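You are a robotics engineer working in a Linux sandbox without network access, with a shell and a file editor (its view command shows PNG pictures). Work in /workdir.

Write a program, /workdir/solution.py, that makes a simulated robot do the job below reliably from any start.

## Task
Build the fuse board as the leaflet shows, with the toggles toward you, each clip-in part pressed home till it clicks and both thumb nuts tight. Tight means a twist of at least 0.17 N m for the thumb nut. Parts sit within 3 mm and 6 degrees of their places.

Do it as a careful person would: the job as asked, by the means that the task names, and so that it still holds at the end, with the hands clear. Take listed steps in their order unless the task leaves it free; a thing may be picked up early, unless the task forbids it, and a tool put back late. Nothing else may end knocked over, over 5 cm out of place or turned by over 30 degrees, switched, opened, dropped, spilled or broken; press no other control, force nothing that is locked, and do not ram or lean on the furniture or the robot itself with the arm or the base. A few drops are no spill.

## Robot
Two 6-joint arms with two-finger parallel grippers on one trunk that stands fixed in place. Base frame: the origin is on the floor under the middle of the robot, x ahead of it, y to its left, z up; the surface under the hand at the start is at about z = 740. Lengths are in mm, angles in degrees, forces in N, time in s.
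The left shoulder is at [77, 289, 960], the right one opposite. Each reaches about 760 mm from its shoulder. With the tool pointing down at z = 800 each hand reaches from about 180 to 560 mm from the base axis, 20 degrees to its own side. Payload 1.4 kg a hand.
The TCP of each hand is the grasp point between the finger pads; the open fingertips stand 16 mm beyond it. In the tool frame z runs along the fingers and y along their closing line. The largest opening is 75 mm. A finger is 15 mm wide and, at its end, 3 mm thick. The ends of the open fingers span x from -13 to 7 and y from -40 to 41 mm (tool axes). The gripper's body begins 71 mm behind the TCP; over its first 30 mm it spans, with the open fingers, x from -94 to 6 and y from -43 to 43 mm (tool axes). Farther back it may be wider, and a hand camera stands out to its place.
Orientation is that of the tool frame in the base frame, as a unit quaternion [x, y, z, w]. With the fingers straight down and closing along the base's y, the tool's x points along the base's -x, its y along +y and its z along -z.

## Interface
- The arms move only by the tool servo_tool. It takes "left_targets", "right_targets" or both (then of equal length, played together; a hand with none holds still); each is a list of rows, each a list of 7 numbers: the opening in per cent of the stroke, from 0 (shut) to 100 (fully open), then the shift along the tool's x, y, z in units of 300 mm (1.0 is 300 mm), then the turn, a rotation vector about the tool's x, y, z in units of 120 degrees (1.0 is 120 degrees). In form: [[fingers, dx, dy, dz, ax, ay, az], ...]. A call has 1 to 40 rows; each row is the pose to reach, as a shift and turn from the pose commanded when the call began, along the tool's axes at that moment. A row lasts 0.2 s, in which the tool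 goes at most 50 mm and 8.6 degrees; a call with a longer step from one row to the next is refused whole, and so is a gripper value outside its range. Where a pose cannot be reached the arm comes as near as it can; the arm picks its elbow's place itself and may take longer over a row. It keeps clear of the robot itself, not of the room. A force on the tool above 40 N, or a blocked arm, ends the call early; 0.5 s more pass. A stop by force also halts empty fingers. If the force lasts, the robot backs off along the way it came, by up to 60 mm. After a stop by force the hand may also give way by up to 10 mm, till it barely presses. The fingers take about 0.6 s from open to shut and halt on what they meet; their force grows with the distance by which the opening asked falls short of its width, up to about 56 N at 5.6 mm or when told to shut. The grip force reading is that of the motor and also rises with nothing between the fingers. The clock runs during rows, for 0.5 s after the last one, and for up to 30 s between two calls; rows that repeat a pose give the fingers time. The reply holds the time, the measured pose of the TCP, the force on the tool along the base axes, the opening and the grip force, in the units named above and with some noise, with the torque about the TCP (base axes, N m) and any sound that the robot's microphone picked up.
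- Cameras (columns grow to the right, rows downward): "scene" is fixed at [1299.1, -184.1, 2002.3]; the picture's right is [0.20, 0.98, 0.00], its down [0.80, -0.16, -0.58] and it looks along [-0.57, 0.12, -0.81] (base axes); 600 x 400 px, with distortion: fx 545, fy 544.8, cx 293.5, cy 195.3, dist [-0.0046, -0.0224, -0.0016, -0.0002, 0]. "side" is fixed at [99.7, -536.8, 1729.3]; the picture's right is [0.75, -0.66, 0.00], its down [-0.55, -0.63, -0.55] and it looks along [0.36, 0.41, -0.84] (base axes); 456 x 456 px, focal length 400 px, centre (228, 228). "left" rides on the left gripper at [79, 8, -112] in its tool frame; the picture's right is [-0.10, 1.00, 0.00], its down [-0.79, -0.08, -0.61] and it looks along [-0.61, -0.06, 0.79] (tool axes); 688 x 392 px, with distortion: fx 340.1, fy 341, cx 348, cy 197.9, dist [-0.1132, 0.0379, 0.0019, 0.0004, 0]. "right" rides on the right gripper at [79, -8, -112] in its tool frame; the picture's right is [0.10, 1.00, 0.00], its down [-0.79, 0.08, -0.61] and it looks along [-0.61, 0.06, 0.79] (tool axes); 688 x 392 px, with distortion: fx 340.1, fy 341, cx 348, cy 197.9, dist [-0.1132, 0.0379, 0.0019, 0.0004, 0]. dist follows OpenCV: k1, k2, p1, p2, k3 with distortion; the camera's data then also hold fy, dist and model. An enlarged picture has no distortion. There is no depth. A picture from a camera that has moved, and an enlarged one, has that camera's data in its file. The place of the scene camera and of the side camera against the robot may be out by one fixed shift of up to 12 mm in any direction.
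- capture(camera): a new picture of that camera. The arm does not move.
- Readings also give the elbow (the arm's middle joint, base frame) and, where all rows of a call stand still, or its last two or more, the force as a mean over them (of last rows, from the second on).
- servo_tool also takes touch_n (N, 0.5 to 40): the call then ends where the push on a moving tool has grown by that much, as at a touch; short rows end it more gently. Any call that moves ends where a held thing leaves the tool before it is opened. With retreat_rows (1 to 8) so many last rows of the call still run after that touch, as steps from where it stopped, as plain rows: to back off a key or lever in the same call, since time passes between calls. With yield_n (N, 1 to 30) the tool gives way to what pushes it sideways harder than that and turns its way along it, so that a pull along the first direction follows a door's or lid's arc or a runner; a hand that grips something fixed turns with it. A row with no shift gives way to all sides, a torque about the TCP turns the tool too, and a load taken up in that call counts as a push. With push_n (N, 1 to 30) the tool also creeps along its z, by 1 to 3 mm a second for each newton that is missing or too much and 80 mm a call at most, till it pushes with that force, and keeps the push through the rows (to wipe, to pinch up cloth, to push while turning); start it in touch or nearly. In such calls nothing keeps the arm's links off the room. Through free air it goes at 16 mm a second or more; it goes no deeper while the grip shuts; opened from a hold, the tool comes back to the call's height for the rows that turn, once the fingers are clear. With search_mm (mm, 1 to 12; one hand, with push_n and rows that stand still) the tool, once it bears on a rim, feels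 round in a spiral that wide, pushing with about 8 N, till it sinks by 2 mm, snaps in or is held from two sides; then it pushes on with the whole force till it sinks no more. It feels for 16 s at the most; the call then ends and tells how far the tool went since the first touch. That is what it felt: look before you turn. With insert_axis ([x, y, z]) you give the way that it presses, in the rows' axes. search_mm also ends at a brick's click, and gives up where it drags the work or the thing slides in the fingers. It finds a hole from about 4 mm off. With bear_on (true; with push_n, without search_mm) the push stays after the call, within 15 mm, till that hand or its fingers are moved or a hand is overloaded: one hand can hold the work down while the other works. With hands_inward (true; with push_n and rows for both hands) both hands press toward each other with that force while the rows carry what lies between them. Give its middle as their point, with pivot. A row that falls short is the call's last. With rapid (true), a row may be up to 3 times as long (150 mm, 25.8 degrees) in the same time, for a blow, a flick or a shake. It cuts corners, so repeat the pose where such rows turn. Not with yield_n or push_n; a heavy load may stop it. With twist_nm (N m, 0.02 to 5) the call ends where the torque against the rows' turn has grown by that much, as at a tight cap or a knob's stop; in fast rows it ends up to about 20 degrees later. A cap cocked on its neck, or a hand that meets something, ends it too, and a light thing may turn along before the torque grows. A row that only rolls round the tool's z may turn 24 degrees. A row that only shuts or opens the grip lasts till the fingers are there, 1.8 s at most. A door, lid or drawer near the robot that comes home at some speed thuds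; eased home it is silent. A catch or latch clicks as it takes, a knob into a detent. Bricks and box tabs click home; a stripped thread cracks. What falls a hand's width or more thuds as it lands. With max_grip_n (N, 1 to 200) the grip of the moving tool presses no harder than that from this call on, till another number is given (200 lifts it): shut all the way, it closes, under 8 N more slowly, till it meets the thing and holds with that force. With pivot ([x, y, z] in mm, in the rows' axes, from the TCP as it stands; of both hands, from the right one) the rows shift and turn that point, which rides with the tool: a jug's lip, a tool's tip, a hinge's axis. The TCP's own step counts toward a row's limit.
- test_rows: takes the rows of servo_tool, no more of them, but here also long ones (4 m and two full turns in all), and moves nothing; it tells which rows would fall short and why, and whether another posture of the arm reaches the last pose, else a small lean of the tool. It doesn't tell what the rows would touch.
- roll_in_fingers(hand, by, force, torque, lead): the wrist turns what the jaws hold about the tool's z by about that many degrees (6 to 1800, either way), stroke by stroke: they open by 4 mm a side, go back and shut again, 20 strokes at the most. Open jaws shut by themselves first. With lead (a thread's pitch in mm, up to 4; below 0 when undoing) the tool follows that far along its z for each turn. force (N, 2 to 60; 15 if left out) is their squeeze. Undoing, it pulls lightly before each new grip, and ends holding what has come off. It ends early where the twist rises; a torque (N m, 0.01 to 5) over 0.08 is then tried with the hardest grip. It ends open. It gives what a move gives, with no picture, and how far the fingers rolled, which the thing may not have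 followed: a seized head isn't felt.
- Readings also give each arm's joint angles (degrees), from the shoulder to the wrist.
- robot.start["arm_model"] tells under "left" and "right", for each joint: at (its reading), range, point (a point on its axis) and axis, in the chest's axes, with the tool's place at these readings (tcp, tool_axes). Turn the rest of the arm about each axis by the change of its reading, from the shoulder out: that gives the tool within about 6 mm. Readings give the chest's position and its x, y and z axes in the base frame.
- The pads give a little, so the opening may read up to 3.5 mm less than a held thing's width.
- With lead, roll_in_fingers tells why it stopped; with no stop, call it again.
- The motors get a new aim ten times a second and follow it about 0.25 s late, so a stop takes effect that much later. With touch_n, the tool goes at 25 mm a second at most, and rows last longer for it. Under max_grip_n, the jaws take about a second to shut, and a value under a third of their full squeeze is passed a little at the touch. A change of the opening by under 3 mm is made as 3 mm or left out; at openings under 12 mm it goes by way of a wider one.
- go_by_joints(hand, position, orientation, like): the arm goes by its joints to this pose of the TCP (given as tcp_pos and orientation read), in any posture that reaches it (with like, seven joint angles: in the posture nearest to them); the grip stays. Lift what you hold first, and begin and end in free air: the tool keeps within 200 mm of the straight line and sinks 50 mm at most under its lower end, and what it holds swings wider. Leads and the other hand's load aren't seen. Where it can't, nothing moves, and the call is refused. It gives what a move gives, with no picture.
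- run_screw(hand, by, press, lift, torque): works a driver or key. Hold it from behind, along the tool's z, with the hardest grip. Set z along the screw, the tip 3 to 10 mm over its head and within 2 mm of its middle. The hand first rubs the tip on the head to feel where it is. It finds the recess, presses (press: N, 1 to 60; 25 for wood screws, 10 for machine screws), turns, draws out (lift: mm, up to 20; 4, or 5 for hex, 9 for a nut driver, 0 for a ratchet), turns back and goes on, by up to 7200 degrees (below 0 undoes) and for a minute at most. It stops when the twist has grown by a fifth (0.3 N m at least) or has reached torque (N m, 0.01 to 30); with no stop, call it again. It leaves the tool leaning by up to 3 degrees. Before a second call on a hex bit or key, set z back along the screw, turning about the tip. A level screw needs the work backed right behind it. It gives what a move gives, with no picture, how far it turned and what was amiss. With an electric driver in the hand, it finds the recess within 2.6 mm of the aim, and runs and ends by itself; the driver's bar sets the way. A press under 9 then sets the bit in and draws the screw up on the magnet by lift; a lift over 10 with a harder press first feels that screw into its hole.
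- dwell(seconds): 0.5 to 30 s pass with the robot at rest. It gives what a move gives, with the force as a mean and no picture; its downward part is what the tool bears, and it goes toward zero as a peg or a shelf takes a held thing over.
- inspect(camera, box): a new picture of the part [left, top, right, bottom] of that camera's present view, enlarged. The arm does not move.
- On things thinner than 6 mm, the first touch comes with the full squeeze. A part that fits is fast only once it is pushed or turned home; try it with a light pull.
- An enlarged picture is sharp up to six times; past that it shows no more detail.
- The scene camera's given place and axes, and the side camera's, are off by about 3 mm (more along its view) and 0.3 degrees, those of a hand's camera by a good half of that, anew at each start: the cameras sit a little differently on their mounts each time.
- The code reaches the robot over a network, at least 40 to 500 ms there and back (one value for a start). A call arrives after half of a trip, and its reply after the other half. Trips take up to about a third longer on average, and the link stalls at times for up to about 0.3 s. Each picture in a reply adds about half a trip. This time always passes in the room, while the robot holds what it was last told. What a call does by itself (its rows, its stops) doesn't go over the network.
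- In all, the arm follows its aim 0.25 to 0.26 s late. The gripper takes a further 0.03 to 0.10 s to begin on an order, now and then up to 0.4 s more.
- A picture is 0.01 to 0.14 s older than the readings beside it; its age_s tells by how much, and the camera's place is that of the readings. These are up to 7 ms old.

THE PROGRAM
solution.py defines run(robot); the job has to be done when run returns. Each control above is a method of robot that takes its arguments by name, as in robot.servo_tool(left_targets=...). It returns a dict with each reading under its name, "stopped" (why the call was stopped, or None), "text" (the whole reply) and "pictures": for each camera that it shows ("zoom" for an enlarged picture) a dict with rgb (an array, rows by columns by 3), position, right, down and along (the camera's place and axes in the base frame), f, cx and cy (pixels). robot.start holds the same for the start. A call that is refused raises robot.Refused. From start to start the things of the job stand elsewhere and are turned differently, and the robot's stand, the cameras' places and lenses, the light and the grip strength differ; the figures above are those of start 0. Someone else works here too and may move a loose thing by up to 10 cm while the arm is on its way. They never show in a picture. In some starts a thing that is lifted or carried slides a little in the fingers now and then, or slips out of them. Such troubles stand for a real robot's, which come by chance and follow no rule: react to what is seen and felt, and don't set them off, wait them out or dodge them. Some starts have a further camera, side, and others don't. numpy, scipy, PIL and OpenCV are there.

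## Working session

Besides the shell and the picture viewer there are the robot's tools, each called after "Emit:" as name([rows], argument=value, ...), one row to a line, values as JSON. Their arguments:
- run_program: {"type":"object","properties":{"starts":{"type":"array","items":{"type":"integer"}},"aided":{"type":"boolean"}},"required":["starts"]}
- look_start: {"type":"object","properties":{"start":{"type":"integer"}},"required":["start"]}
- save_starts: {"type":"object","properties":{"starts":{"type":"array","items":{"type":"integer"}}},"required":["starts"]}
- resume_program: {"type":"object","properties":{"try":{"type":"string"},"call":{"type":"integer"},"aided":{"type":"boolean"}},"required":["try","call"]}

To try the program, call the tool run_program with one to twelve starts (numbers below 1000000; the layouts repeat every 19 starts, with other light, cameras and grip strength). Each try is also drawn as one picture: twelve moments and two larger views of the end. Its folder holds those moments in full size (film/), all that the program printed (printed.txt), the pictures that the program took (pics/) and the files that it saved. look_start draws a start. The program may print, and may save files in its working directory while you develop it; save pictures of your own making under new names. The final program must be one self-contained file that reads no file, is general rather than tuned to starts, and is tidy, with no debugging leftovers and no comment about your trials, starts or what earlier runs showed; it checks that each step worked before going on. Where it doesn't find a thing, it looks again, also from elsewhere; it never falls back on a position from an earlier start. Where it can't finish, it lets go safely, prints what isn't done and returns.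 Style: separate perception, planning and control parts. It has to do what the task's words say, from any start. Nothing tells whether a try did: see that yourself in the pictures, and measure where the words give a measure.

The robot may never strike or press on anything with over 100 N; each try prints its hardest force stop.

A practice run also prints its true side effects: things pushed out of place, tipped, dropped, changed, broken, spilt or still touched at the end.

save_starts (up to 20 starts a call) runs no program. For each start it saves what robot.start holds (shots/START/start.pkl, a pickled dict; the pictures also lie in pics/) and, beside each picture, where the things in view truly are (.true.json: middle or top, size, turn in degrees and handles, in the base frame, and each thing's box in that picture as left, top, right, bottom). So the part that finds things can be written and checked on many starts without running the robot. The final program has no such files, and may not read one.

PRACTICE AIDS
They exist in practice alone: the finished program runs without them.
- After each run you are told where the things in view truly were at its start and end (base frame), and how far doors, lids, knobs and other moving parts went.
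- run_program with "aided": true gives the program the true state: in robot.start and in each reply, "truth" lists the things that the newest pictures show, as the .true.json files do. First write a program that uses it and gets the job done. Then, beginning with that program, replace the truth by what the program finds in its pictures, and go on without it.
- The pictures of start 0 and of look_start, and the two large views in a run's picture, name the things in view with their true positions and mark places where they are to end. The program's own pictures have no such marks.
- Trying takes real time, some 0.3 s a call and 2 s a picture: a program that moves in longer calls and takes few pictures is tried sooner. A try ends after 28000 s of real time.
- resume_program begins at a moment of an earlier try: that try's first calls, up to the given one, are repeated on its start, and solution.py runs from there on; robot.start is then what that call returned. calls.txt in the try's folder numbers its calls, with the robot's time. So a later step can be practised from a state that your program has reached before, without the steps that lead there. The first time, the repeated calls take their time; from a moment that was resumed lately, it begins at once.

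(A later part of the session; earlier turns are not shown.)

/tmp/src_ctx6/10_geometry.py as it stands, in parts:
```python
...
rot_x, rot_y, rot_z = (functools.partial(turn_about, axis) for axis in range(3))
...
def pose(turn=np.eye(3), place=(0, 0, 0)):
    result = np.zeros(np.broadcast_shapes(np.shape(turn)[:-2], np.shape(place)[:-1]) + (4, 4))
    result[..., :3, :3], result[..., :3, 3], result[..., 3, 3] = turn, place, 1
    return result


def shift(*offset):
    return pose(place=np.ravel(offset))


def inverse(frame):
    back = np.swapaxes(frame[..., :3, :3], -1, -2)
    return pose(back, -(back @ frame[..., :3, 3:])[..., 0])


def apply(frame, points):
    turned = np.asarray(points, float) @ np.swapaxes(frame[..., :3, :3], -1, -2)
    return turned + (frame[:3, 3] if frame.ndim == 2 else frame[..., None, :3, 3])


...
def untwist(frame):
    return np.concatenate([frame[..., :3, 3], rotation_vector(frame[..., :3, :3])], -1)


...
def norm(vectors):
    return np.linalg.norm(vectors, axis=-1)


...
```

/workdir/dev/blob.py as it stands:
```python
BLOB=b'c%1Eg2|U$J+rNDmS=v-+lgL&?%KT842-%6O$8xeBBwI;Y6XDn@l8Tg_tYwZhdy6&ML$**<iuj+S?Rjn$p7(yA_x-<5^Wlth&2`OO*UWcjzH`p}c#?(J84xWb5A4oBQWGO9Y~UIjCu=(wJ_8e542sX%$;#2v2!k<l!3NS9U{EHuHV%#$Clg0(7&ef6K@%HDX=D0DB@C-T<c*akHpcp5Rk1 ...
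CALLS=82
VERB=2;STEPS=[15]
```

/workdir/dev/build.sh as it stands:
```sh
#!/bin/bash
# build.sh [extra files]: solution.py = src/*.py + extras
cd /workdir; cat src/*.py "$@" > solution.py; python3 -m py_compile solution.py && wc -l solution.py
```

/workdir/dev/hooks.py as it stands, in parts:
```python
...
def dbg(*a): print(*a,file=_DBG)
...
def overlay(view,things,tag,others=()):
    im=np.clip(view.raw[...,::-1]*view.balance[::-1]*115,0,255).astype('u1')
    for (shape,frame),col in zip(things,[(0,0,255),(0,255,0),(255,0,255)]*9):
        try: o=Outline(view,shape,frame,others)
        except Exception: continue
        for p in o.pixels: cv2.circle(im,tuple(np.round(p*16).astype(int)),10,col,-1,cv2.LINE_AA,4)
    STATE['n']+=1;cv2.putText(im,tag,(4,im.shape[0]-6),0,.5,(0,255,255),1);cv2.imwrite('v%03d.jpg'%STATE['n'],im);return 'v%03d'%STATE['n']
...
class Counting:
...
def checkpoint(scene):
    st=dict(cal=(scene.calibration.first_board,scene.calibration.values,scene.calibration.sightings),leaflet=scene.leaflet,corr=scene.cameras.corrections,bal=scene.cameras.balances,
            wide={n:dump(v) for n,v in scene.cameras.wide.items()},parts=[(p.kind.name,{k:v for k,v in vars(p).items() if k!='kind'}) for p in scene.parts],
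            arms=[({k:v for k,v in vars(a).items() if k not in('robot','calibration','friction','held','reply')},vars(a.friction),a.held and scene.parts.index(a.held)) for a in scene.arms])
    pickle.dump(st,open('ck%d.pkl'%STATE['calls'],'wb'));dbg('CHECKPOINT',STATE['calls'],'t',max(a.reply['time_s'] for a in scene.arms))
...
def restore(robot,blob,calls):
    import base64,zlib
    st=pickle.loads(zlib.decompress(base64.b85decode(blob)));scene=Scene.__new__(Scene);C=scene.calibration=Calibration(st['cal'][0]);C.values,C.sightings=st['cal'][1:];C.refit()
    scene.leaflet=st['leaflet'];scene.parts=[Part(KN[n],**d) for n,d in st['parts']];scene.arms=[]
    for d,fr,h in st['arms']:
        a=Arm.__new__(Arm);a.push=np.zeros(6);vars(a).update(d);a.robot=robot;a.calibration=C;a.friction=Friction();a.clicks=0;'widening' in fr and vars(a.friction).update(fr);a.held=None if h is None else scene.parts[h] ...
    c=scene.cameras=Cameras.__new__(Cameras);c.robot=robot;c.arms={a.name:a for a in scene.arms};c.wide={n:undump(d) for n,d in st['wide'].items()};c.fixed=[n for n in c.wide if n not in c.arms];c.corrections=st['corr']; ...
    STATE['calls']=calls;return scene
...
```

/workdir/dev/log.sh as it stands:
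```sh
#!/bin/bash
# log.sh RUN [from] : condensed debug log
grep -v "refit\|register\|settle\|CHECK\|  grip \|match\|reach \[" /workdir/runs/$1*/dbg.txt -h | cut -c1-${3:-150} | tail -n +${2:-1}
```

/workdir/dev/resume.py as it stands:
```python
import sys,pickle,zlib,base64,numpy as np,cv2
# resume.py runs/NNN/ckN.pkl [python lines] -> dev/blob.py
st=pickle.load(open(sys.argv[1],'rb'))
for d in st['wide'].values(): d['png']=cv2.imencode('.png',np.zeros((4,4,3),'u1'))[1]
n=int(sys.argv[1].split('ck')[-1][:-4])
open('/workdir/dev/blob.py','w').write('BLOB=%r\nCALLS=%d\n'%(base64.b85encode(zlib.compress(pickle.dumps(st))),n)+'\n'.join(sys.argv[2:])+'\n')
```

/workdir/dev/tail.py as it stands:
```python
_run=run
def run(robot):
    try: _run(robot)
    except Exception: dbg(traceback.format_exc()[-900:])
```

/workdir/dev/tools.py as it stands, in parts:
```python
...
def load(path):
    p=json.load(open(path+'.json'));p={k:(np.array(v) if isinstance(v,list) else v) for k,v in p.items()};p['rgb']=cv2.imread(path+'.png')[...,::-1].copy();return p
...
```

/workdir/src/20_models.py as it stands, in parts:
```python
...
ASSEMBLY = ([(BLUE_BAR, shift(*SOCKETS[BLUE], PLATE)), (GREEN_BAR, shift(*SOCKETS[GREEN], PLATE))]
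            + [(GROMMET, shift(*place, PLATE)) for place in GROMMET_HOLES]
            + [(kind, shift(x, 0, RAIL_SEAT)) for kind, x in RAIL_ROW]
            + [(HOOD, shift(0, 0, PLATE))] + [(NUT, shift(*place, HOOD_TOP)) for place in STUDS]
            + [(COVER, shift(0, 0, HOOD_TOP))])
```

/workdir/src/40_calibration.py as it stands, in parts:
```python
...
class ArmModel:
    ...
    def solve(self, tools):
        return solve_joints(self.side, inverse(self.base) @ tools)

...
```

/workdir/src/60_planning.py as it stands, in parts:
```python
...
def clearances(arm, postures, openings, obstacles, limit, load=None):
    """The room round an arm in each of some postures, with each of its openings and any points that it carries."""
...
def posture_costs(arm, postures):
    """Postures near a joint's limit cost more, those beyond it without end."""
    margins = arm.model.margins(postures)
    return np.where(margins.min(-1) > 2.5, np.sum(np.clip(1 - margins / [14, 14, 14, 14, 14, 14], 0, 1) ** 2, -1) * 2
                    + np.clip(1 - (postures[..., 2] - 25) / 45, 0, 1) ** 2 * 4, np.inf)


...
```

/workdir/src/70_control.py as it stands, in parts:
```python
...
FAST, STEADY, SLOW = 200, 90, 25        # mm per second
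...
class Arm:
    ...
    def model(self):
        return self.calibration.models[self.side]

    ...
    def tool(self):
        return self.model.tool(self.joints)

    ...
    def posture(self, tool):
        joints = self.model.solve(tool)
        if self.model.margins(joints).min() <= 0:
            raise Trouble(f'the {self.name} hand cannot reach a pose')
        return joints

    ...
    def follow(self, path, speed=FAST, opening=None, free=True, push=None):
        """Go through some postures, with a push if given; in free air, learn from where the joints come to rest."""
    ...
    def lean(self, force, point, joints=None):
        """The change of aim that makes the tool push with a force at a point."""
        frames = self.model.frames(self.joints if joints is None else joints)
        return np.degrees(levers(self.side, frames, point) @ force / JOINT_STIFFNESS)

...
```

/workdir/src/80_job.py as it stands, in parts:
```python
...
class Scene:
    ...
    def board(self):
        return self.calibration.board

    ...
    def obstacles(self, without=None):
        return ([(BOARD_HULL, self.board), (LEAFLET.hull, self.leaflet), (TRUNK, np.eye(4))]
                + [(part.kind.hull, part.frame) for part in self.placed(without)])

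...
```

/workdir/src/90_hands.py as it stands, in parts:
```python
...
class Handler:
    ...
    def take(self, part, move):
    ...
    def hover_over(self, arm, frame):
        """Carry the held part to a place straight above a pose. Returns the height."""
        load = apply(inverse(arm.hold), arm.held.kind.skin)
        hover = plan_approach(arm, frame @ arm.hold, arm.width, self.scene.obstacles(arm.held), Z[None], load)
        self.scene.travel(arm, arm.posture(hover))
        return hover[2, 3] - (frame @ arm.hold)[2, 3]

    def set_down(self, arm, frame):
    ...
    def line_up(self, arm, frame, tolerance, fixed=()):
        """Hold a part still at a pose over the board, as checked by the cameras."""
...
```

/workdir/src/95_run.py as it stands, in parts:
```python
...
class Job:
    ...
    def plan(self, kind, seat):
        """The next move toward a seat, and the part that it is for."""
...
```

```bash
cd /workdir && dev/log.sh 039 | head -50; ls runs/039_start0 | head -50; cat dev/m.py; head -60 runs/039_start0/dbg.txt | cut -c1-170
```

```text
STEP 15 hood
MOVE hood left seat 4.8 at [680. 385.] grip [ 7.7 63.  67.7] [-0.8  0.  -0.6] [ 0.6  0.  -0.8] 12.7 goal [483.8   0.1 757. ] 1s
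      follow l 200 miss [0.04, 0.39, -0.94, -0.33, 0.41, 0.19] [3.6 1.9 0.5]
      follow l 90 miss [0.04, 0.03, 0.77, 0.17, -0.22, -0.4] [-2.9 -2.  -3.7]
      follow l 25 miss [-0.11, -0.18, 0.64, 0.25, -0.29, 0.16] [-3.1 -0.8 -1.1]
      follow l 90 miss [0.13, 0.28, -0.59, 0.89, -0.11, -0.3] [-1.  -1.9  0.1]
      follow l 25 miss [0.02, -0.09, -0.67, 0.65, 0.2, -0.44] [0.6 0.6 3.4]
      follow l 40 miss [-0.07, -0.19, 0.04, -0.07, 0.1, 0.02] [0.4 1.  1.4]
      follow l 50 miss [0.06, -0.26, 0.98, -1.43, -0.01, -0.03] [ 1.9 -0.1 -1.5]
      follow l 200 miss [-0.04, -0.63, 0.15, -0.74, -0.51, 0.06] [ 1.3 -1.7  5.7]
    measured [ 1.3  2.3 84.9 -2.9 -2.  -0. ]
      follow l 90 miss [0.12, -0.02, 1.29, -1.1, -0.1, 0.02] [-3.   0.1 -5.3]
      follow l 25 miss [-0.09, -0.08, -0.32, -0.48, -0.3, -0.04] [ 2.9 -1.4  3.4]
      follow l 90 miss [0.06, 0.34, 0.74, -0.43, -0.12, -0.08] [-2.6  0.4 -5.8]
      follow l 25 miss [0.05, -0.07, -0.51, 0.42, 0.09, -0.14] [ 1.1 -0.7  2.6]
    measured [-1.3  1.  81.3 -3.2 -1.1  0.1]
      follow l 40 miss [0.08, 0.2, -0.15, -0.07, 0.12, 0.08] [ 0.5 -0.6 -0.8]
    at [-1.2  0.2 37.8 -3.5 -0.9  0. ] [-0.3, 0.2, 0.0] [ 25.  32. 102.  19.  42. -50.]
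    measured [-1.9  0.2 37.5 -3.5 -1.   0.1]
      follow l 25 miss [0.13, 0.08, 0.29, -0.27, 0.13, 0.27] [-1.5 -0.2 -1.9]
    at [-1.8 -2.1 16.4 -3.8 -0.8  0.1] [-0.1, -0.3, 0.3] 
      follow l 25 miss [1.43, 0.31, 0.36, -0.06, -1.52, 0.95] [-13.1 -10.3  -1.7]
    at [ 13.7 -18.7  15.1  -5.4  -1.8  -1.6] [4.5, -0.5, -0.4] 
      follow l 25 miss [0.45, 0.09, 0.44, 0.9, -3.1, 0.84] [-14.   -5.5   0.4]
    at [  9.1 -18.2  12.9  -3.2  -1.7  -1.5] [4.1, -2.1, -0.5] 
      follow l 25 miss [0.42, -1.07, -0.07, 0.59, -1.64, 0.21] [-4.7 -5.9  9.8]
    at [ 8.9 -5.4  9.7 -0.3 -1.5 -1.2] [-2.3, -0.1, 10.0] 
    anchor [-2.3, -0.1, 10.0] clicks 0
      follow l 50 miss [0.07, 0.3, 1.24, -0.74, -0.06, 0.07] [-4.2  1.4 -7.9]
TROUBLE the hood did not go down [('advance', 2120), ('lay_on', 2088)]
MOVE hood left seat 0.9 at [474.  -7.] grip [10.4 62.8 68.2] [-0.8 -0.  -0.6] [ 0.6 -0.  -0.8] 14.6 goal [483.8   0.1 757. ] 0s
      follow l 200 miss [0.14, -0.11, 1.24, -0.68, -0.26, -0.3] [-4.4  0.3 -4.6]
    measured [-5.1 -3.4 74.4 -2.7  1.3 -0.5]
      follow l 90 miss [0.12, 0.46, -0.02, 0.17, 0.27, 0.38] [-1.1  0.  -3.9]
      follow l 25 miss [0.06, -0.06, 0.08, -0.38, -0.02, 0.48] [ 0.1 -0.8  0.5]
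    measured [-2.   0.  78.6 -3.4 -1.1  0.3]
      follow l 40 miss [0.06, 0.17, -0.43, 0.61, 0.22, -0.5] [ 0.5 -0.  -0.3]
    at [-1.8  0.4 38.4 -3.3 -0.7 -0.2] [0.3, 0.9, -0.2] [ 25.  32. 103.  18.  39. -49.]
    measured [-2.9  0.7 38.3 -3.3 -0.7 -0.2]
      follow l 25 miss [0.15, 0.06, 0.25, -0.02, 0.08, 0.33] [-2.2 -0.1 -1.8]
    at [-1.9 -3.1 16.2 -4.  -0.8  0.1] [-0.5, 0.3, 0.7] 
      follow l 25 miss [1.23, 0.13, 0.45, 0.05, -1.63, 0.48] [-12.3  -8.9  -0.6]
    at [ 12.6 -17.6  16.6  -5.1  -1.9  -1.8] [5.1, 0.1, -1.9] 
      follow l 25 miss [0.29, 0.19, 0.21, 1.2, -3.27, 0.28] [-12.9  -4.7   1. ]
    at [  8.7 -16.9  13.8  -2.9  -1.8  -1.8] [4.2, -2.1, -1.9] 
      follow l 25 miss [0.26, -1.0, -0.2, 0.79, -1.97, -0.34] [-4.  -5.3 10.3]
    at [ 9.  -4.5 10.5 -0.1 -1.7 -1.5] [-2.3, 0.5, 10.8] 
    anchor [-2.3, 0.5, 10.8] clicks 0
      follow l 50 miss [0.06, 0.24, 0.17, 0.08, 0.02, 0.07] [-1.6  0.3 -2.9]
TROUBLE the hood did not go down [('advance', 2120), ('lay_on', 2088)]
calls.txt
ck116.pkl
ck134.pkl
ck152.pkl
ck161.pkl
ck166.pkl
ck171.pkl
ck176.pkl
ck181.pkl
ck186.pkl
ck191.pkl
ck196.pkl
ck82.pkl
ck93.pkl
dbg.txt
film
film.png
fric.txt
pics
printed.txt
solution.py
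v001.jpg
v002.jpg
v003.jpg
v004.jpg
v005.jpg
v006.jpg
v007.jpg
v008.jpg
v009.jpg
v010.jpg
v011.jpg
v012.jpg
v013.jpg
v014.jpg
v015.jpg
v016.jpg
v017.jpg
v018.jpg
v019.jpg
v020.jpg
v021.jpg
v022.jpg
v023.jpg
v024.jpg
v025.jpg
v026.jpg
v027.jpg
v028.jpg
v029.jpg
import cv2,numpy as np,sys,glob
# m.py RUN cols idx... -> /tmp/m.jpg
d=glob.glob('/workdir/runs/%03d_*'%int(sys.argv[1]) if sys.argv[1].isdigit() else '/workdir/runs/'+sys.argv[1])[0];c=int(sys.argv[2]);ims=[]
w=min(740,1500//c);h=w*430//740
for a in sys.argv[3:]:
    im=cv2.imread(d+('/v%03d.jpg'%int(a) if a.isdigit() else '/'+a));k=min(w/im.shape[1],h/im.shape[0]);im=cv2.resize(im,None,fx=k,fy=k,interpolation=cv2.INTER_AREA)
    b=np.zeros((h,w,3),'u1');b[:im.shape[0],:im.shape[1]]=im[:h,:w];cv2.putText(b,a,(3,12),0,.45,(0,255,255),1);ims.append(b)
while len(ims)%c: ims.append(ims[0]*0)
cv2.imwrite('/tmp/m.jpg',np.vstack([np.hstack(ims[i:i+c]) for i in range(0,len(ims),c)]))
CHECKPOINT 82 t 0
STEP 15 hood
MOVE hood left seat 4.8 at [680. 385.] grip [ 7.7 63.  67.7] [-0.8  0.  -0.6] [ 0.6  0.  -0.8] 12.7 goal [483.8   0.1 757. ] 1s
      follow l 200 miss [0.04, 0.39, -0.94, -0.33, 0.41, 0.19] [3.6 1.9 0.5]
      match left 0.77 n144 [-1.  -0.5 -0.6  0.3 -0.   0.1] v001
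      follow l 90 miss [0.04, 0.03, 0.77, 0.17, -0.22, -0.4] [-2.9 -2.  -3.7]
      follow l 25 miss [-0.11, -0.18, 0.64, 0.25, -0.29, 0.16] [-3.1 -0.8 -1.1]
      follow l 90 miss [0.13, 0.28, -0.59, 0.89, -0.11, -0.3] [-1.  -1.9  0.1]
      follow l 25 miss [0.02, -0.09, -0.67, 0.65, 0.2, -0.44] [0.6 0.6 3.4]
    settle 2 [-2.5  0.8 -2.2 -0.1  0.2  0.5]
      follow l 40 miss [-0.07, -0.19, 0.04, -0.07, 0.1, 0.02] [0.4 1.  1.4]
    reach [-0.7  0.9 -1.4 -0.2  0.   0.1] q [-17.  69.  46.  52.  39. -72.]
    grip left (0, 200) 13.3 56.5
      follow l 50 miss [0.06, -0.26, 0.98, -1.43, -0.01, -0.03] [ 1.9 -0.1 -1.5]
      match left 0.68 n166 [-0.9 -0.6  1.6  0.1  0.2  0. ] v002
    refit [-0.5 -0.4  0.5  0.1  0.2 -0.1] TRUE-est [ 1.1 -1.6 -2.3] tilt 0 yaw -62.0
CHECKPOINT 93 t 157.9
      follow l 200 miss [-0.04, -0.63, 0.15, -0.74, -0.51, 0.06] [ 1.3 -1.7  5.7]
    register [ 0. -0.  0. -0.  0.  0.] v003
      match left 0.76 n161 [-0.4 -0.1  1.1 -0.1  0.  -0. ] v004
      match scene 0.73 n477 [ 0.3  1.3  0.5  0.3  0.1 -0.4] v005
      match side 0.76 n376 [-0.5  2.1  0.7  0.2  0.3 -0.4] v006
    refit [-0.2  0.6  0.6  0.   0.1 -0.2] TRUE-est [ 0.2 -0.   0.2] tilt 4 yaw -90.0
    measured [ 1.3  2.3 84.9 -2.9 -2.  -0. ]
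      follow l 90 miss [0.12, -0.02, 1.29, -1.1, -0.1, 0.02] [-3.   0.1 -5.3]
      follow l 25 miss [-0.09, -0.08, -0.32, -0.48, -0.3, -0.04] [ 2.9 -1.4  3.4]
      follow l 90 miss [0.06, 0.34, 0.74, -0.43, -0.12, -0.08] [-2.6  0.4 -5.8]
      follow l 25 miss [0.05, -0.07, -0.51, 0.42, 0.09, -0.14] [ 1.1 -0.7  2.6]
    settle 2 [-2.6  0.9 -1.  -0.1  0.   0.3]
    register [ 0. -0.  0.  0.  0. -0.] v007
      match left 0.73 n159 [-0.2 -0.8  0.5 -0.1 -0.   0.2] v008
    refit [-0.2 -0.3  0.4 -0.1 -0.1  0. ] TRUE-est [1.4 0.8 0.7] tilt 3 yaw -90.0
    measured [-1.3  1.  81.3 -3.2 -1.1  0.1]
      follow l 40 miss [0.08, 0.2, -0.15, -0.07, 0.12, 0.08] [ 0.5 -0.6 -0.8]
    at [-1.2  0.2 37.8 -3.5 -0.9  0. ] [-0.3, 0.2, 0.0] [ 25.  32. 102.  19.  42. -50.]
    register [ 0. -0.  0.  0. -0.  0.] v009
      match left 0.76 n161 [-0.1 -0.4  0.1  0.   0.   0. ] v010
    refit [-0.1 -0.1  0.2  0.  -0.   0. ] TRUE-est [ 1.   0.3 -0.4] tilt 4 yaw -90.0
    measured [-1.9  0.2 37.5 -3.5 -1.   0.1]
      follow l 25 miss [0.13, 0.08, 0.29, -0.27, 0.13, 0.27] [-1.5 -0.2 -1.9]
    at [-1.8 -2.1 16.4 -3.8 -0.8  0.1] [-0.1, -0.3, 0.3] 
      follow l 25 miss [1.43, 0.31, 0.36, -0.06, -1.52, 0.95] [-13.1 -10.3  -1.7]
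    at [ 13.7 -18.7  15.1  -5.4  -1.8  -1.6] [4.5, -0.5, -0.4] 
      follow l 25 miss [0.45, 0.09, 0.44, 0.9, -3.1, 0.84] [-14.   -5.5   0.4]
    at [  9.1 -18.2  12.9  -3.2  -1.7  -1.5] [4.1, -2.1, -0.5] 
      follow l 25 miss [0.42, -1.07, -0.07, 0.59, -1.64, 0.21] [-4.7 -5.9  9.8]
    at [ 8.9 -5.4  9.7 -0.3 -1.5 -1.2] [-2.3, -0.1, 10.0] 
    anchor [-2.3, -0.1, 10.0] clicks 0
      follow l 50 miss [0.07, 0.3, 1.24, -0.74, -0.06, 0.07] [-4.2  1.4 -7.9]
TROUBLE the hood did not go down [('advance', 2120), ('lay_on', 2088)]
CHECKPOINT 116 t 192.3
MOVE hood left seat 0.9 at [474.  -7.] grip [10.4 62.8 68.2] [-0.8 -0.  -0.6] [ 0.6 -0.  -0.8] 14.6 goal [483.8   0.1 757. ] 0s
CHECKPOINT 116 t 192.3
      follow l 200 miss [0.14, -0.11, 1.24, -0.68, -0.26, -0.3] [-4.4  0.3 -4.6]
    register [ 0. -0.  0. -0.  0.  0.] v011
      match left 0.78 n160 [ 0.2 -0.3 -0.2 -0.8  2.5  1.3] v012
      match scene 0.76 n468 [-1.   1.8 -0.8 -0.6  2.8  1. ] v013
      match side 0.79 n377 [-0.2  1.3 -0.1 -0.6  2.7  0.9] v014
    refit [-0.4  0.3 -0.  -0.6  2.4  0.9] TRUE-est [0.  0.4 0.6] tilt 3 yaw -91.0
    measured [-5.1 -3.4 74.4 -2.7  1.3 -0.5]
```

```bash
cd /workdir && for d in runs/036_* runs/037* runs/038* runs/039*; do echo $d $(stat -c '%w' $d | cut -c12-19) $(stat -c '%y' $d/v001.jpg 2>/dev/null | cut -c12-19) $(stat -c '%y' $d/dbg.txt | cut -c12-19) $(stat -c '%y' $d/film.png | cut -c12-19) $(wc -l < $d/calls.txt) $(ls $d/pics | wc -l); done; tail -3 runs/037*/calls.txt | cut -c1-200; ls -la --time-style=full-iso runs/036_start2 | head -20; nproc; free -m
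```

```text
runs/036_start11 09:58:26 10:05:31 00:00:00 198 86
runs/036_start12 09:58:24 10:03:48 00:00:00 180 80
runs/036_start13 09:57:57 10:04:03 00:00:00 193 86
runs/036_start16 09:58:21 10:04:02 00:00:00 188 80
runs/036_start18 09:57:59 10:04:12 00:00:00 208 86
runs/036_start2 09:58:01 10:03:16 00:00:00 206 74
runs/036_start5 09:58:26 10:03:32 00:00:00 174 76
runs/036_start6 09:58:01 10:03:46 00:00:00 210 80
runs/037_start0 10:11:52 10:12:14 10:28:35 00:00:00 883 420
runs/038_start0 10:30:39 10:43:18 10:46:13 00:00:00 1000 64
runs/039_start0 10:48:25 10:49:43 10:52:12 00:00:00 201 128
881 1561.8 s go_by_joints
882 1563.2 s servo_tool
883 1566.0 s servo_tool
total 9332
drwxr-xr-x  4 agent agent    4096 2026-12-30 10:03:30.217185090 +0000 .
drwxr-xr-x 59 agent agent    4096 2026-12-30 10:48:25.121283587 +0000 ..
-rw-r--r--  1 agent agent    4505 1970-01-01 00:00:00.000000000 +0000 calls.txt
-rw-r--r--  1 agent agent 1540768 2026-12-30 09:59:54.746472481 +0000 ck67.pkl
-rw-r--r--  1 agent agent    3609 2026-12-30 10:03:16.005184571 +0000 dbg.txt
drwxr-xr-x  2 agent agent    4096 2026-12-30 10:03:30.137185087 +0000 film
-rw-r--r--  1 agent agent 1580594 1970-01-01 00:00:00.000000000 +0000 film.png
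-rw-r--r--  1 agent agent    7846 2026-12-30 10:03:19.333184692 +0000 fric.txt
drwxr-xr-x  2 agent agent    4096 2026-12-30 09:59:31.252796971 +0000 pics
-rw-r--r--  1 agent agent       0 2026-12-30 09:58:01.631658723 +0000 printed.txt
-rw-r--r--  1 agent agent  117514 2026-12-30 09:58:01.254044225 +0000 solution.py
-rw-r--r--  1 agent agent 6245184 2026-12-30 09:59:54.685177213 +0000 survey67.pkl
-rw-r--r--  1 agent agent   26028 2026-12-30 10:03:19.337184693 +0000 touch.pkl
2
               total        used        free      shared  buff/cache   available
Mem:            3984         330        3701          13         154        3654
Swap:              0           0           0
```

```bash
cd /workdir && dev/log.sh 038 | tail -60 | cut -c1-140; cat dev/tools.py | head -60
```

```text
      follow l 90 miss [2.67, 1.33, -0.22, -3.33, -4.11, -0.32] [-12.  -27.7   2.3]
      follow l 25 miss [2.18, -0.55, -0.14, -1.28, -4.9, -1.03] [-14.8 -23.7  14.6]
      follow l 40 miss [1.44, -0.12, 0.41, -6.83, -3.91, 1.05] [  2.1 -24.1  15. ]
    at [32.6  5.3 58.4 -0.  -6.7 -3.3] [-1.4, -3.5, 2.0] [ 27.  32. 103.  10.  36. -48.]
    measured [30.5  5.3 57.5 -0.2 -5.3 -3.6]
      follow l 90 miss [1.89, 0.97, -0.29, -4.2, -4.19, -2.21] [ -3.9 -24.2   7.1]
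      follow l 25 miss [0.86, -0.29, -0.74, -3.61, -5.38, -1.07] [  0.2 -20.4  20.3]
      follow l 90 miss [1.32, 0.64, -0.56, -4.4, -4.47, 0.03] [ -0.9 -21.9  11.9]
      follow l 25 miss [0.49, -0.52, -0.87, -3.54, -5.57, 0.32] [  1.4 -18.6  23. ]
    measured [29.3  2.2 64.7 -1.9 -9.  -3.6]
      follow l 90 miss [0.78, 0.65, -0.6, -2.98, -6.41, -1.69] [ -3.9 -20.2  13.1]
      follow l 25 miss [-0.26, -0.48, -0.82, -3.58, -6.92, 0.46] [  2.7 -16.3  24.6]
      follow l 90 miss [0.94, 0.45, -0.06, -3.62, -5.99, -1.7] [ -4.5 -20.3  11.9]
      follow l 25 miss [0.17, -0.62, -0.44, -3.22, -5.71, -0.65] [  1.1 -16.1  21. ]
    measured [26.5  2.2 62.7 -1.7 -8.6 -3.7]
      follow l 90 miss [0.69, 0.74, -0.33, -2.89, -5.96, -1.71] [ -4.  -18.6   9.7]
      follow l 25 miss [3.93, -0.04, 0.57, -2.58, 0.1, -0.96] [-14.8 -26.9   0.5]
      follow l 90 miss [0.78, 1.01, -0.14, -1.41, -9.16, 0.43] [-17.5 -21.   10.5]
      follow l 25 miss [0.08, -0.19, 0.96, -6.43, -6.26, 4.53] [ -1.3 -17.6  15.8]
      follow l 25 miss [1.15, -0.84, -0.71, -1.41, -6.36, 0.96] [ -9.8 -21.9  22.1]
    at [ 31.8 -11.8  41.3  -4.2  -7.   -4.1] [-2.8, -15.3, 10.4] 
      follow l 25 miss [1.84, -0.19, -0.85, -1.11, -6.0, 0.25] [-13.6 -25.   16.8]
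    at [ 37.5 -18.4  35.8  -4.3  -6.4  -5. ] [1.9, -12.2, 8.8] 
      follow l 25 miss [2.06, 0.31, 0.31, -4.75, -6.15, 1.26] [-12.7 -28.8  12.5]
    at [ 41.6 -13.7  29.4   0.1  -6.4  -4.8] [2.6, -13.1, 4.1] 
      follow l 25 miss [2.41, -0.52, -0.53, -2.2, -5.54, 0.54] [-14.3 -29.4  18. ]
    at [ 41.6 -15.3  19.2   0.1  -5.5  -5.2] [-2.8, -15.3, 10.7] 
    anchor [-2.8, -15.3, 10.7] clicks 0
      follow l 50 miss [0.01, 0.82, -0.22, -0.32, 0.01, -0.03] [ 0.6 -0.4 -4.7]
TROUBLE the hood did not go down [('advance', 2106), ('lay_on', 2074)]
MOVE hood left seat 1.2 at [471. -42.] grip [ -5.  -62.9  68.4] [ 0.8  0.  -0.6] [-0.6  0.  -0.8] 14.6 goal [483.8   0.1 757. ] 0s
      follow l 200 miss [2.29, 0.73, 0.81, 2.78, 3.03, 0.04] [-19.9  -1.3 -17.8]
    measured [ -9.4 -18.5  30.1  -2.5   5.6  -0.6]
      follow l 90 miss [-1.44, 1.2, 0.2, 3.09, -3.34, 0.79] [-10.9   8.8  -6.8]
      follow l 25 miss [1.29, 0.06, 1.15, -2.33, 4.06, 0.59] [  1.7  -1.8 -10. ]
      follow l 90 miss [-2.15, 1.14, -0.27, 4.01, -3.94, -1.75] [-7.  12.3 -4.2]
      follow l 25 miss [0.11, -0.05, -0.13, -0.14, 2.47, 0.89] [ 4.3  3.  -2.8]
      follow l 40 miss [-2.59, 1.27, 0.03, -0.49, -4.53, -2.06] [ 6.1  9.3 -1.1]
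    at [-6.   5.  37.4 -4.1 -4.5 -0.7] [-1.3, -0.3, -0.6] [ 22.  34. 100.  19.  34. -50.]
    measured [-5.8  3.6 35.8 -5.1 -4.4 -1.3]
      follow l 90 miss [0.25, 1.17, -0.17, 3.9, 0.55, -0.78] [-12.4   5.2 -13.3]
      follow l 25 miss [0.01, -0.46, -0.17, 0.04, 1.55, 0.22] [4.  1.9 1.9]
      follow l 90 miss [-1.92, 0.76, -0.18, 3.9, -3.84, -1.42] [-8.  11.  -2.4]
      follow l 25 miss [-0.02, 0.48, -0.01, -0.12, 1.35, 0.03] [ 2.2  2.6 -5.6]
    measured [-7.   1.8 32.1 -3.8  0.1  0.7]
      follow l 90 miss [-1.97, 0.81, -0.13, 3.7, -4.34, -0.89] [-8.8 10.3 -2. ]
      follow l 25 miss [-0.04, 0.32, 0.46, -0.56, 0.27, 0.25] [-0.5  1.3 -4.4]
      follow l 90 miss [-2.0, 0.72, -0.4, 4.22, -4.34, -1.19] [-8.5 10.6 -0.6]
      follow l 25 miss [0.01, 0.38, -0.05, 0.14, 0.05, -0.05] [-0.7  0.4 -2.9]
    measured [-3.1 -1.3 35.  -4.1 -0.9  0. ]
      follow l 25 miss [0.22, 0.01, -0.35, 1.02, 0.47, 0.03] [-1.6  0.  -0.5]
    at [-2.6 -2.5 17.6 -4.  -0.3  0.1] [-1.3, 0.9, 1.6] 
      follow l 25 miss [0.01, 0.21, 0.05, -0.49, -1.51, 0.21] [-2.2 -2.9  1.3]
    at [ 6.  -5.8 19.5 -4.  -2.2 -0.7] [7.7, 2.1, -1.7] 
      follow l 25 miss [0.09, 0.75, 0.36, -1.24, -0.99, -0.21] [-1.8 -2.4 -4.1]
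    at [ 4.2 -2.  11.4 -0.1 -0.8 -0.8] [6.1, -0.5, -1.6] 
      follow l 25 miss [0.12, 0.23, -0.12, 0.15, -0.09, -0.19] [-0.9 -0.7 -1.2]
    at [ 1.  -1.  -1.4 -0.1  0.1 -0.3] [0.9, 0.8, 5.9] 
    anchor [0.9, 0.8, 5.9] clicks 0
      follow l 50 miss [-2.14, -0.04, -1.22, 3.6, -4.95, -1.35] [-2.1  6.4 10.1]
import pickle,json,sys,time,glob,os
for _f in sorted(glob.glob('/workdir/src/*.py')): exec(compile(open(_f).read(),_f,'exec'))
np.set_printoptions(precision=2,suppress=True,linewidth=200)
sys.path.insert(0,'/workdir/dev');from mont import mont
def load(path):
    p=json.load(open(path+'.json'));p={k:(np.array(v) if isinstance(v,list) else v) for k,v in p.items()};p['rgb']=cv2.imread(path+'.png')[...,::-1].copy();return p
def draw(view,outs,scale=2,gain=1.4,crop=False):
    im=cv2.resize(np.clip(view.raw[...,::-1]*gain,0,255).astype('u1'),None,fx=scale,fy=scale,interpolation=cv2.INTER_CUBIC)
    for o in outs:
        for p,w in zip(o.pixels,o.weights): cv2.circle(im,tuple(np.round(((p+.5)*scale-.5)*16).astype(int)),14,(0,0,255) if w==1 else (255,0,255),-1,cv2.LINE_AA,4)
    if crop:
        P=np.vstack([o.pixels for o in outs])*scale;a=np.maximum(P.min(0)-20,0).astype(int);b=(P.max(0)+20).astype(int);im=im[a[1]:b[1],a[0]:b[0]]
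    return im
def wire(im,view,shape,T,col=(0,0,255),scale=1):
    P=apply(T,shape.corners)
    for a,b in shape.ends:
        S=np.linspace(P[a],P[b],12);S=S[apply(inverse(view.frame),S)[:,2]>20]
        if len(S)>1: cv2.polylines(im,[np.round(((view.project(S)+.5)*scale-.5)*16).astype(np.int32)],False,col,1,cv2.LINE_AA,4)
def em(J,off,st,w,prior,x0,sigmas):
    x=np.zeros(J.shape[1])
    for s in sigmas:
        d=off-(J@x)[:,None];k=st*np.exp(-.5*(d/s)**2);t=k.sum(1);W=w*t/(t+.15)/s**2*.3
        r=(k*d).sum(1)/(t+1e-9)
        x=x+np.linalg.solve((J.T*W)@J+np.diag(prior),J.T@(W*r)-prior*(x+x0))
    return x,np.sum(w*t)/w.sum(),(J.T*W)@J
def coarse(view,shape,T,sig,blur,reach=14,n=4000,others=()):
    o=Outline(view,shape,T,others,count=300);piv=T@shift(shape.middle);J=o.motion(T,piv)
    R=o.responses(reach,blur);R=R**2/(R**2+.15**2)*o.weights[:,None]
    rng=np.random.default_rng(0);xs=rng.normal(size=(n,6))*sig
    for it in range(5):
        idx=np.clip(np.round(xs@J.T/blur).astype(int)+reach,0,2*reach);sc=R[np.arange(len(J)),idx].sum(1)
        best=xs[np.argsort(-sc)[:40]];xs=np.vstack([best,np.repeat(best,30,0)+rng.normal(size=(1200,6))*np.array(sig)*.35*.7**it])
    return piv@twist(best[0])@inverse(piv)@T
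def refine(view,shape,T,sig,steps=((2,8),(1,6),(1,4)),others=()):
    for blur,reach in steps:
        o=Outline(view,shape,T,others);piv=T@shift(shape.middle);J=o.motion(T,piv)
        x,sc,H=em(J,*o.candidates(reach,blur),o.weights,1/np.array(sig,float)**2,np.zeros(6),np.geomspace(reach*blur/2.5,blur*.8,10))
        T=piv@twist(x)@inverse(piv)@T
    return T,sc
def bundle(build,p,views,Ts,free,steps,sig=(20,20,20,3,3,3),count=900,psig=3.):
    for blur,reach in steps:
        shape=build(p);dV=[(build({**p,k:p[k]+.01}).corners-shape.corners)/.01 for k in free]
        Js,offs,sts,ws=[],[],[],[];n=len(free)
        for i,(v,T) in enumerate(zip(views,Ts)):
            o=Outline(v,shape,T,count=count);Jp=o.motion(T,T);e=shape.ends[o.edge]
            J=np.zeros((len(Jp),n+6*len(views)));J[:,n+6*i:n+6*i+6]=Jp
            for k,d in enumerate(dV): J[:,k]=np.sum(Jp[:,:3]*(d[e[:,0]]*(1-o.share[:,None])+d[e[:,1]]*o.share[:,None]),1)
            a,b=o.candidates(reach,blur);Js.append(J);offs.append(a);sts.append(b);ws.append(o.weights)
        prior=1/np.r_[np.full(n,psig),np.tile(sig,len(views))]**2
        x,sc,H=em(np.vstack(Js),np.vstack(offs),np.vstack(sts),np.concatenate(ws),prior,0,np.geomspace(reach*blur/2.5,blur*.9,12))
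        p={**p,**{k:p[k]+x[i] for i,k in enumerate(free)}};Ts=[T@twist(x[n+6*i:n+6*i+6]) for i,T in enumerate(Ts)]
    sd=np.sqrt(np.diag(np.linalg.inv(H+np.diag(prior))))
    print('score %.2f'%sc,' '.join('%s=%.2f(%.2f)'%(k,p[k],sd[i]) for i,k in enumerate(free)))
    return p,Ts
def undump(d):
    v=View.__new__(View);v.raw=cv2.imdecode(d['png'],1);v.valid=cv2.imdecode(d['valid'],0);v.slopes={}
    for k in ('f','centre','frame','balance','size','margin','name'): setattr(v,k,d[k])
    v.camera=v.name;v.blockers=[(Shape([Solid(p,*np.split(c,2)) for p,c in sh]),fr) for sh,fr in d['blockers']];return v
def bgr(v,g=115): return np.clip(v.raw[...,::-1]*v.balance[::-1]*g,0,255).astype('u1')
def truth(s):
```

```bash
cd /workdir && cat > dev/exp13.py <<'EOF'
def tr(tag,arm,scene,part):
    v=scene.cameras.take(arm.name)
    c=[t for t in STATE.get('last',[]) if 'nut' in t['name']]
    t=min(c,key=lambda t:norm(t['centre']-STATE['place'][:3,3])) if c else None
    est=arm.tool@inverse(arm.hold)
    dbg(tag,'est',untwist(inverse(STATE['place'])@est),'true',t and (apply(inverse(STATE['place']),np.array(t['centre']))-6*Z,{k:v for k,v in t.items() if k in('tilt','yaw')}),arm.reply[arm.name+'_ft_force'],arm.reply[arm.name+'_wrist_torque'],arm.width,overlay(v,[],tag))
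def stroke_range(arm,place,hold,obstacles):
    yaws=-np.arange(0,720,5.)
    P=arm.model.solve(place@pose(rot_z(yaws))@hold);c=posture_costs(arm,P);ok=c<2
    ok[ok]=clearances(arm,P[ok],[arm.width+14],obstacles,6)>3
    best=(0,0);s=None
    for i,o in enumerate(ok):
        if o and (s is None or np.abs(P[i]-P[i-1]).max()>30): s=i
        if not o: s=None
        if s is not None and i-s>best[1]-best[0]: best=(s,i)
    return yaws[best[0]:best[1]+1]
def run(robot):
    robot=Counting(robot);scene=restore(robot,BLOB,CALLS);job=Job(scene);H=job.hands
    kind,seat=ASSEMBLY[16]
    while True:
        move,part=job.plan(kind,seat)
        if not move.arm.held: H.take(part,move)
        if move.action=='seat': break
        H.set_down(move.arm,move.goal)
    arm=move.arm;place=STATE['place']=scene.board@seat
    obs=[o for o in scene.obstacles(part)]
    yaws=stroke_range(arm,place@shift(10*Z),arm.hold,obs);dbg('yaws',yaws[0],yaws[-1])
    at=lambda yaw,z:place@pose(rot_z(yaw),(0,0,z))
    H.hover_over(arm,at(yaws[0],16));H.line_up(arm,at(yaws[0],16),1.3,scene.cameras.fixed);tr('hover',arm,scene,part)
    checkpoint(scene)
    down=lambda f:arm.lean(-f*Z,place[:3,3])
    arm.move(at(yaws[0],9)@arm.hold,SLOW,free=False,push=down(1));tr('touch',arm,scene,part)
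    arm.move(at(yaws[0],5)@arm.hold,SLOW,free=False,push=down(3));tr('push',arm,scene,part)
    for a in range(0,len(yaws)-1,8):
        arm.follow([arm.posture(at(y,6)@arm.hold) for y in yaws[a+1:a+9]],STEADY,free=False,push=down(3));tr('turn %d'%a,arm,scene,part)
    checkpoint(scene)
    arm.follow([arm.joints],SLOW,free=False,push=down(-3));tr('pull',arm,scene,part)
    arm.follow([arm.joints],SLOW,free=False,push=down(-6));tr('pull',arm,scene,part)
EOF
python3 dev/resume.py runs/013*/ck82.pkl "VERB=0" && dev/build.sh dev/hooks.py dev/exp13.py dev/blob.py dev/tail.py; ls -d runs/013*
```

```text
2289 solution.py
runs/013_start0
```

Emit:
resume_program(try="013_start0", call=82, aided=true)

```text
start 0: the program ran to its end; ended at 209 s after 45 calls; force stops 0; side effects: fuse nut1 is still touched; picture: runs/040_start0/film.png
truly, at the start (base frame, mm): fuse board hood middle [681.0, 383.0, 772.0], turned -62.0 degrees; red toggle main switch middle [704.0, -395.0, 758.0], turned 148.0 degrees; blue toggle safety switch middle [370.0, -521.0, 758.0], turned -96.0 degrees; green toggle breaker middle [506.0, -345.0, 776.0], turned -84.0 degrees; orange toggle breaker middle [446.0, -208.0, 776.0], turned -77.0 degrees; black toggle breaker middle [481.0, -397.0, 776.0], turned -81.0 degrees; black toggle breaker middle [588.0, -390.0, 776.0], turned -90.0 degrees; purple toggle breaker middle [438.0, -269.0, 776.0], turned -67.0 degrees; yellow toggle breaker middle [462.0, -446.0, 776.0], turned -97.0 degrees; end stop middle [600.0, -248.0, 745.0], turned -64.0 degrees; end stop middle [532.0, -199.0, 745.0], turned 172.0 degrees; blue terminal bar middle [273.0, -298.0, 747.0], turned -94.0 degrees; green terminal bar middle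 [338.0, -160.0, 747.0], turned -74.0 degrees; cable grommet middle [292.0, 272.0, 752.0], turned 15.0 degrees; cable grommet middle [250.0, 376.0, 752.0], turned 55.0 degrees; cable grommet middle [357.0, 4.0, 752.0], turned 35.0 degrees
truly, at the end (base frame, mm): fuse board hood middle [681.0, 383.0, 772.0], turned -62.0 degrees; red toggle main switch middle [704.0, -395.0, 758.0], turned 148.0 degrees; blue toggle safety switch middle [370.0, -521.0, 758.0], turned -96.0 degrees; green toggle breaker middle [506.0, -345.0, 776.0], turned -84.0 degrees; orange toggle breaker middle [446.0, -208.0, 776.0], turned -77.0 degrees; black toggle breaker middle [481.0, -397.0, 776.0], turned -81.0 degrees; black toggle breaker middle [588.0, -390.0, 776.0], turned -90.0 degrees; purple toggle breaker middle [438.0, -269.0, 776.0], turned -67.0 degrees; yellow toggle breaker middle [462.0, -446.0, 776.0], turned -97.0 degrees; end stop middle [600.0, -248.0, 745.0], turned -64.0 degrees; end stop middle [532.0, -199.0, 745.0], turned 172.0 degrees; blue terminal bar middle [273.0, -298.0, 747.0], turned -94.0 degrees; green terminal bar middle [338.0, -160.0, 747.0], turned -74.0 degrees; cable grommet middle [292.0, 272.0, 752.0], turned 15.0 degrees; cable grommet middle [250.0, 376.0, 752.0], turned 55.0 degrees; cable grommet middle [357.0, 4.0, 752.0], turned 35.0 degrees
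```

```bash
cd /workdir && dev/log.sh 040 1 220; ls runs/040*/v*.jpg | tail -1
```

```text
MOVE thumb nut left seat 2.3 at [361. 321.] grip [ 1.   0.  19.7] [ 0.  0. -1.] [1. 0. 0.] 24 goal [419.4 111.9 806.9] 5s
yaws -0.0 -235.0
hover est [-0.5 -0.  16.6 -0.2 -0.1  0.3] true None [1.0, 0.1, 1.8] [0.09, 0.04, -0.06] 22.3 v011
touch est [-1.1  0.   8.3 -0.1  0.1  0.2] true None [1.5, 0.8, 5.1] [0.09, 0.43, 0.07] 22.3 v012
push est [-1.3  0.   7.9 -0.1  0.1  0.3] true None [1.1, -0.6, 9.6] [0.21, 0.41, 0.05] 22.3 v013
turn 0 est [  1.1  -0.8   8.   -0.3  -0.1 -39.7] true None [-3.7, 1.0, 2.6] [0.29, 0.04, 0.06] 22.3 v014
turn 8 est [ -0.1   0.7   8.2  -0.    0.1 -79.3] true None [-3.8, 0.9, 3.2] [0.22, -0.01, 0.07] 22.3 v015
turn 16 est [   0.3    0.6    8.     0.     0.1 -119.5] true None [-4.7, 1.1, 3.7] [0.05, -0.07, 0.08] 22.3 v016
turn 24 est [   0.6    0.1    8.     0.5    0.2 -159. ] true None [1.7, -1.5, 3.0] [-0.26, -0.26, 0.08] 22.3 v017
turn 32 est [  0.6  -0.2   8.1  -0.3  -0.2 160.4] true None [4.4, -2.8, 3.0] [-0.02, 0.1, 0.09] 22.3 v018
turn 40 est [ -0.6  -0.2   7.8  -0.1  -0.2 125.6] true None [3.4, -2.7, 3.4] [-0.06, 0.0, 0.07] 22.3 v019
pull est [ -0.9  -0.1   8.8  -0.1  -0.3 125.6] true None [1.7, -2.9, -3.5] [-0.01, -0.1, 0.04] 22.3 v020
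pull est [ -1.5   0.5   9.2  -0.1  -0.4 125.7] true None [3.2, -2.9, -5.9] [0.04, -0.05, 0.04] 22.3 v021
runs/040_start0/v021.jpg
```

```bash
cd /workdir && python3 dev/m.py 40 2 11 13 17 21; ls runs/040*/pics | tail -5; python3 - <<'EOF'
import json,glob
f=sorted(glob.glob('/workdir/runs/040*/pics/*.json'))[-1];print(f, list(json.load(open(f)).keys()))
EOF
ls shots/0 shots/0/pics 2>/dev/null| head -20; python3 -c "
import json,glob
f=glob.glob('/workdir/shots/0/**/*left*.true.json',recursive=True)[0];d=json.load(open(f));print(json.dumps(d)[:1500])"
```

```text
149_left.png
151_left.json
151_left.png
154_left.json
154_left.png
/workdir/runs/040_start0/pics/154_left.json ['position', 'right', 'down', 'along', 'f', 'cx', 'cy', 'fy', 'dist', 'model', 'age_s']
shots/0:
pics
start.pkl

shots/0/pics:
000_left.json
000_left.png
000_left.true.json
000_right.json
000_right.png
000_right.true.json
000_scene.json
000_scene.png
000_scene.true.json
000_side.json
000_side.png
000_side.true.json
{"time_s": 0.0, "things": [{"name": "fuse board hood", "centre": [681.0, 383.0, 772.0], "size": [270.0, 190.0, 64.0], "yaw": -62.0, "tilt": 0, "foot_top_z": [740.0, 804.0], "box": [442, 180, 652, 305]}, {"name": "red toggle main switch", "centre": [704.0, -395.0, 758.0], "size": [36.0, 84.0, 73.0], "yaw": 148.0, "tilt": 90, "foot_top_z": [740.0, 776.0], "box": [76, 285, 133, 329]}, {"name": "blue toggle safety switch", "centre": [370.0, -521.0, 758.0], "size": [36.0, 84.0, 73.0], "yaw": -96.0, "tilt": 90, "foot_top_z": [740.0, 776.0]}, {"name": "green toggle breaker", "centre": [506.0, -345.0, 776.0], "size": [18.0, 84.0, 73.0], "yaw": -84.0, "tilt": 0, "foot_top_z": [740.0, 813.0], "box": [20, 206, 90, 263]}, {"name": "orange toggle breaker", "centre": [446.0, -208.0, 776.0], "size": [18.0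, 84.0, 73.0], "yaw": -77.0, "tilt": 0, "foot_top_z": [740.0, 813.0], "box": [79, 149, 151, 223]}, {"name": "black toggle breaker", "centre": [481.0, -397.0, 776.0], "size": [18.0, 84.0, 73.0], "yaw": -81.0, "tilt": 0, "foot_top_z": [740.0, 813.0], "box": [-4, 187, 32, 253]}, {"name": "black toggle breaker", "centre": [588.0, -390.0, 776.0], "size": [18.0, 84.0, 73.0], "yaw": -90.0, "tilt": 0, "foot_top_z": [740.0, 813.0], "box": [35, 255, 94, 299]}, {"name": "purple toggle breaker", "centre": [438.0, -269.0, 776.0], "size": [18.0, 84.0, 73.0], "yaw": -67.0, "tilt": 0, "foot_top_z": [740.0, 813.0], "box": [30, 151, 98, 222]}, {"name": "yellow toggle breaker", "centre": [462.0, -446.0, 776.0
```

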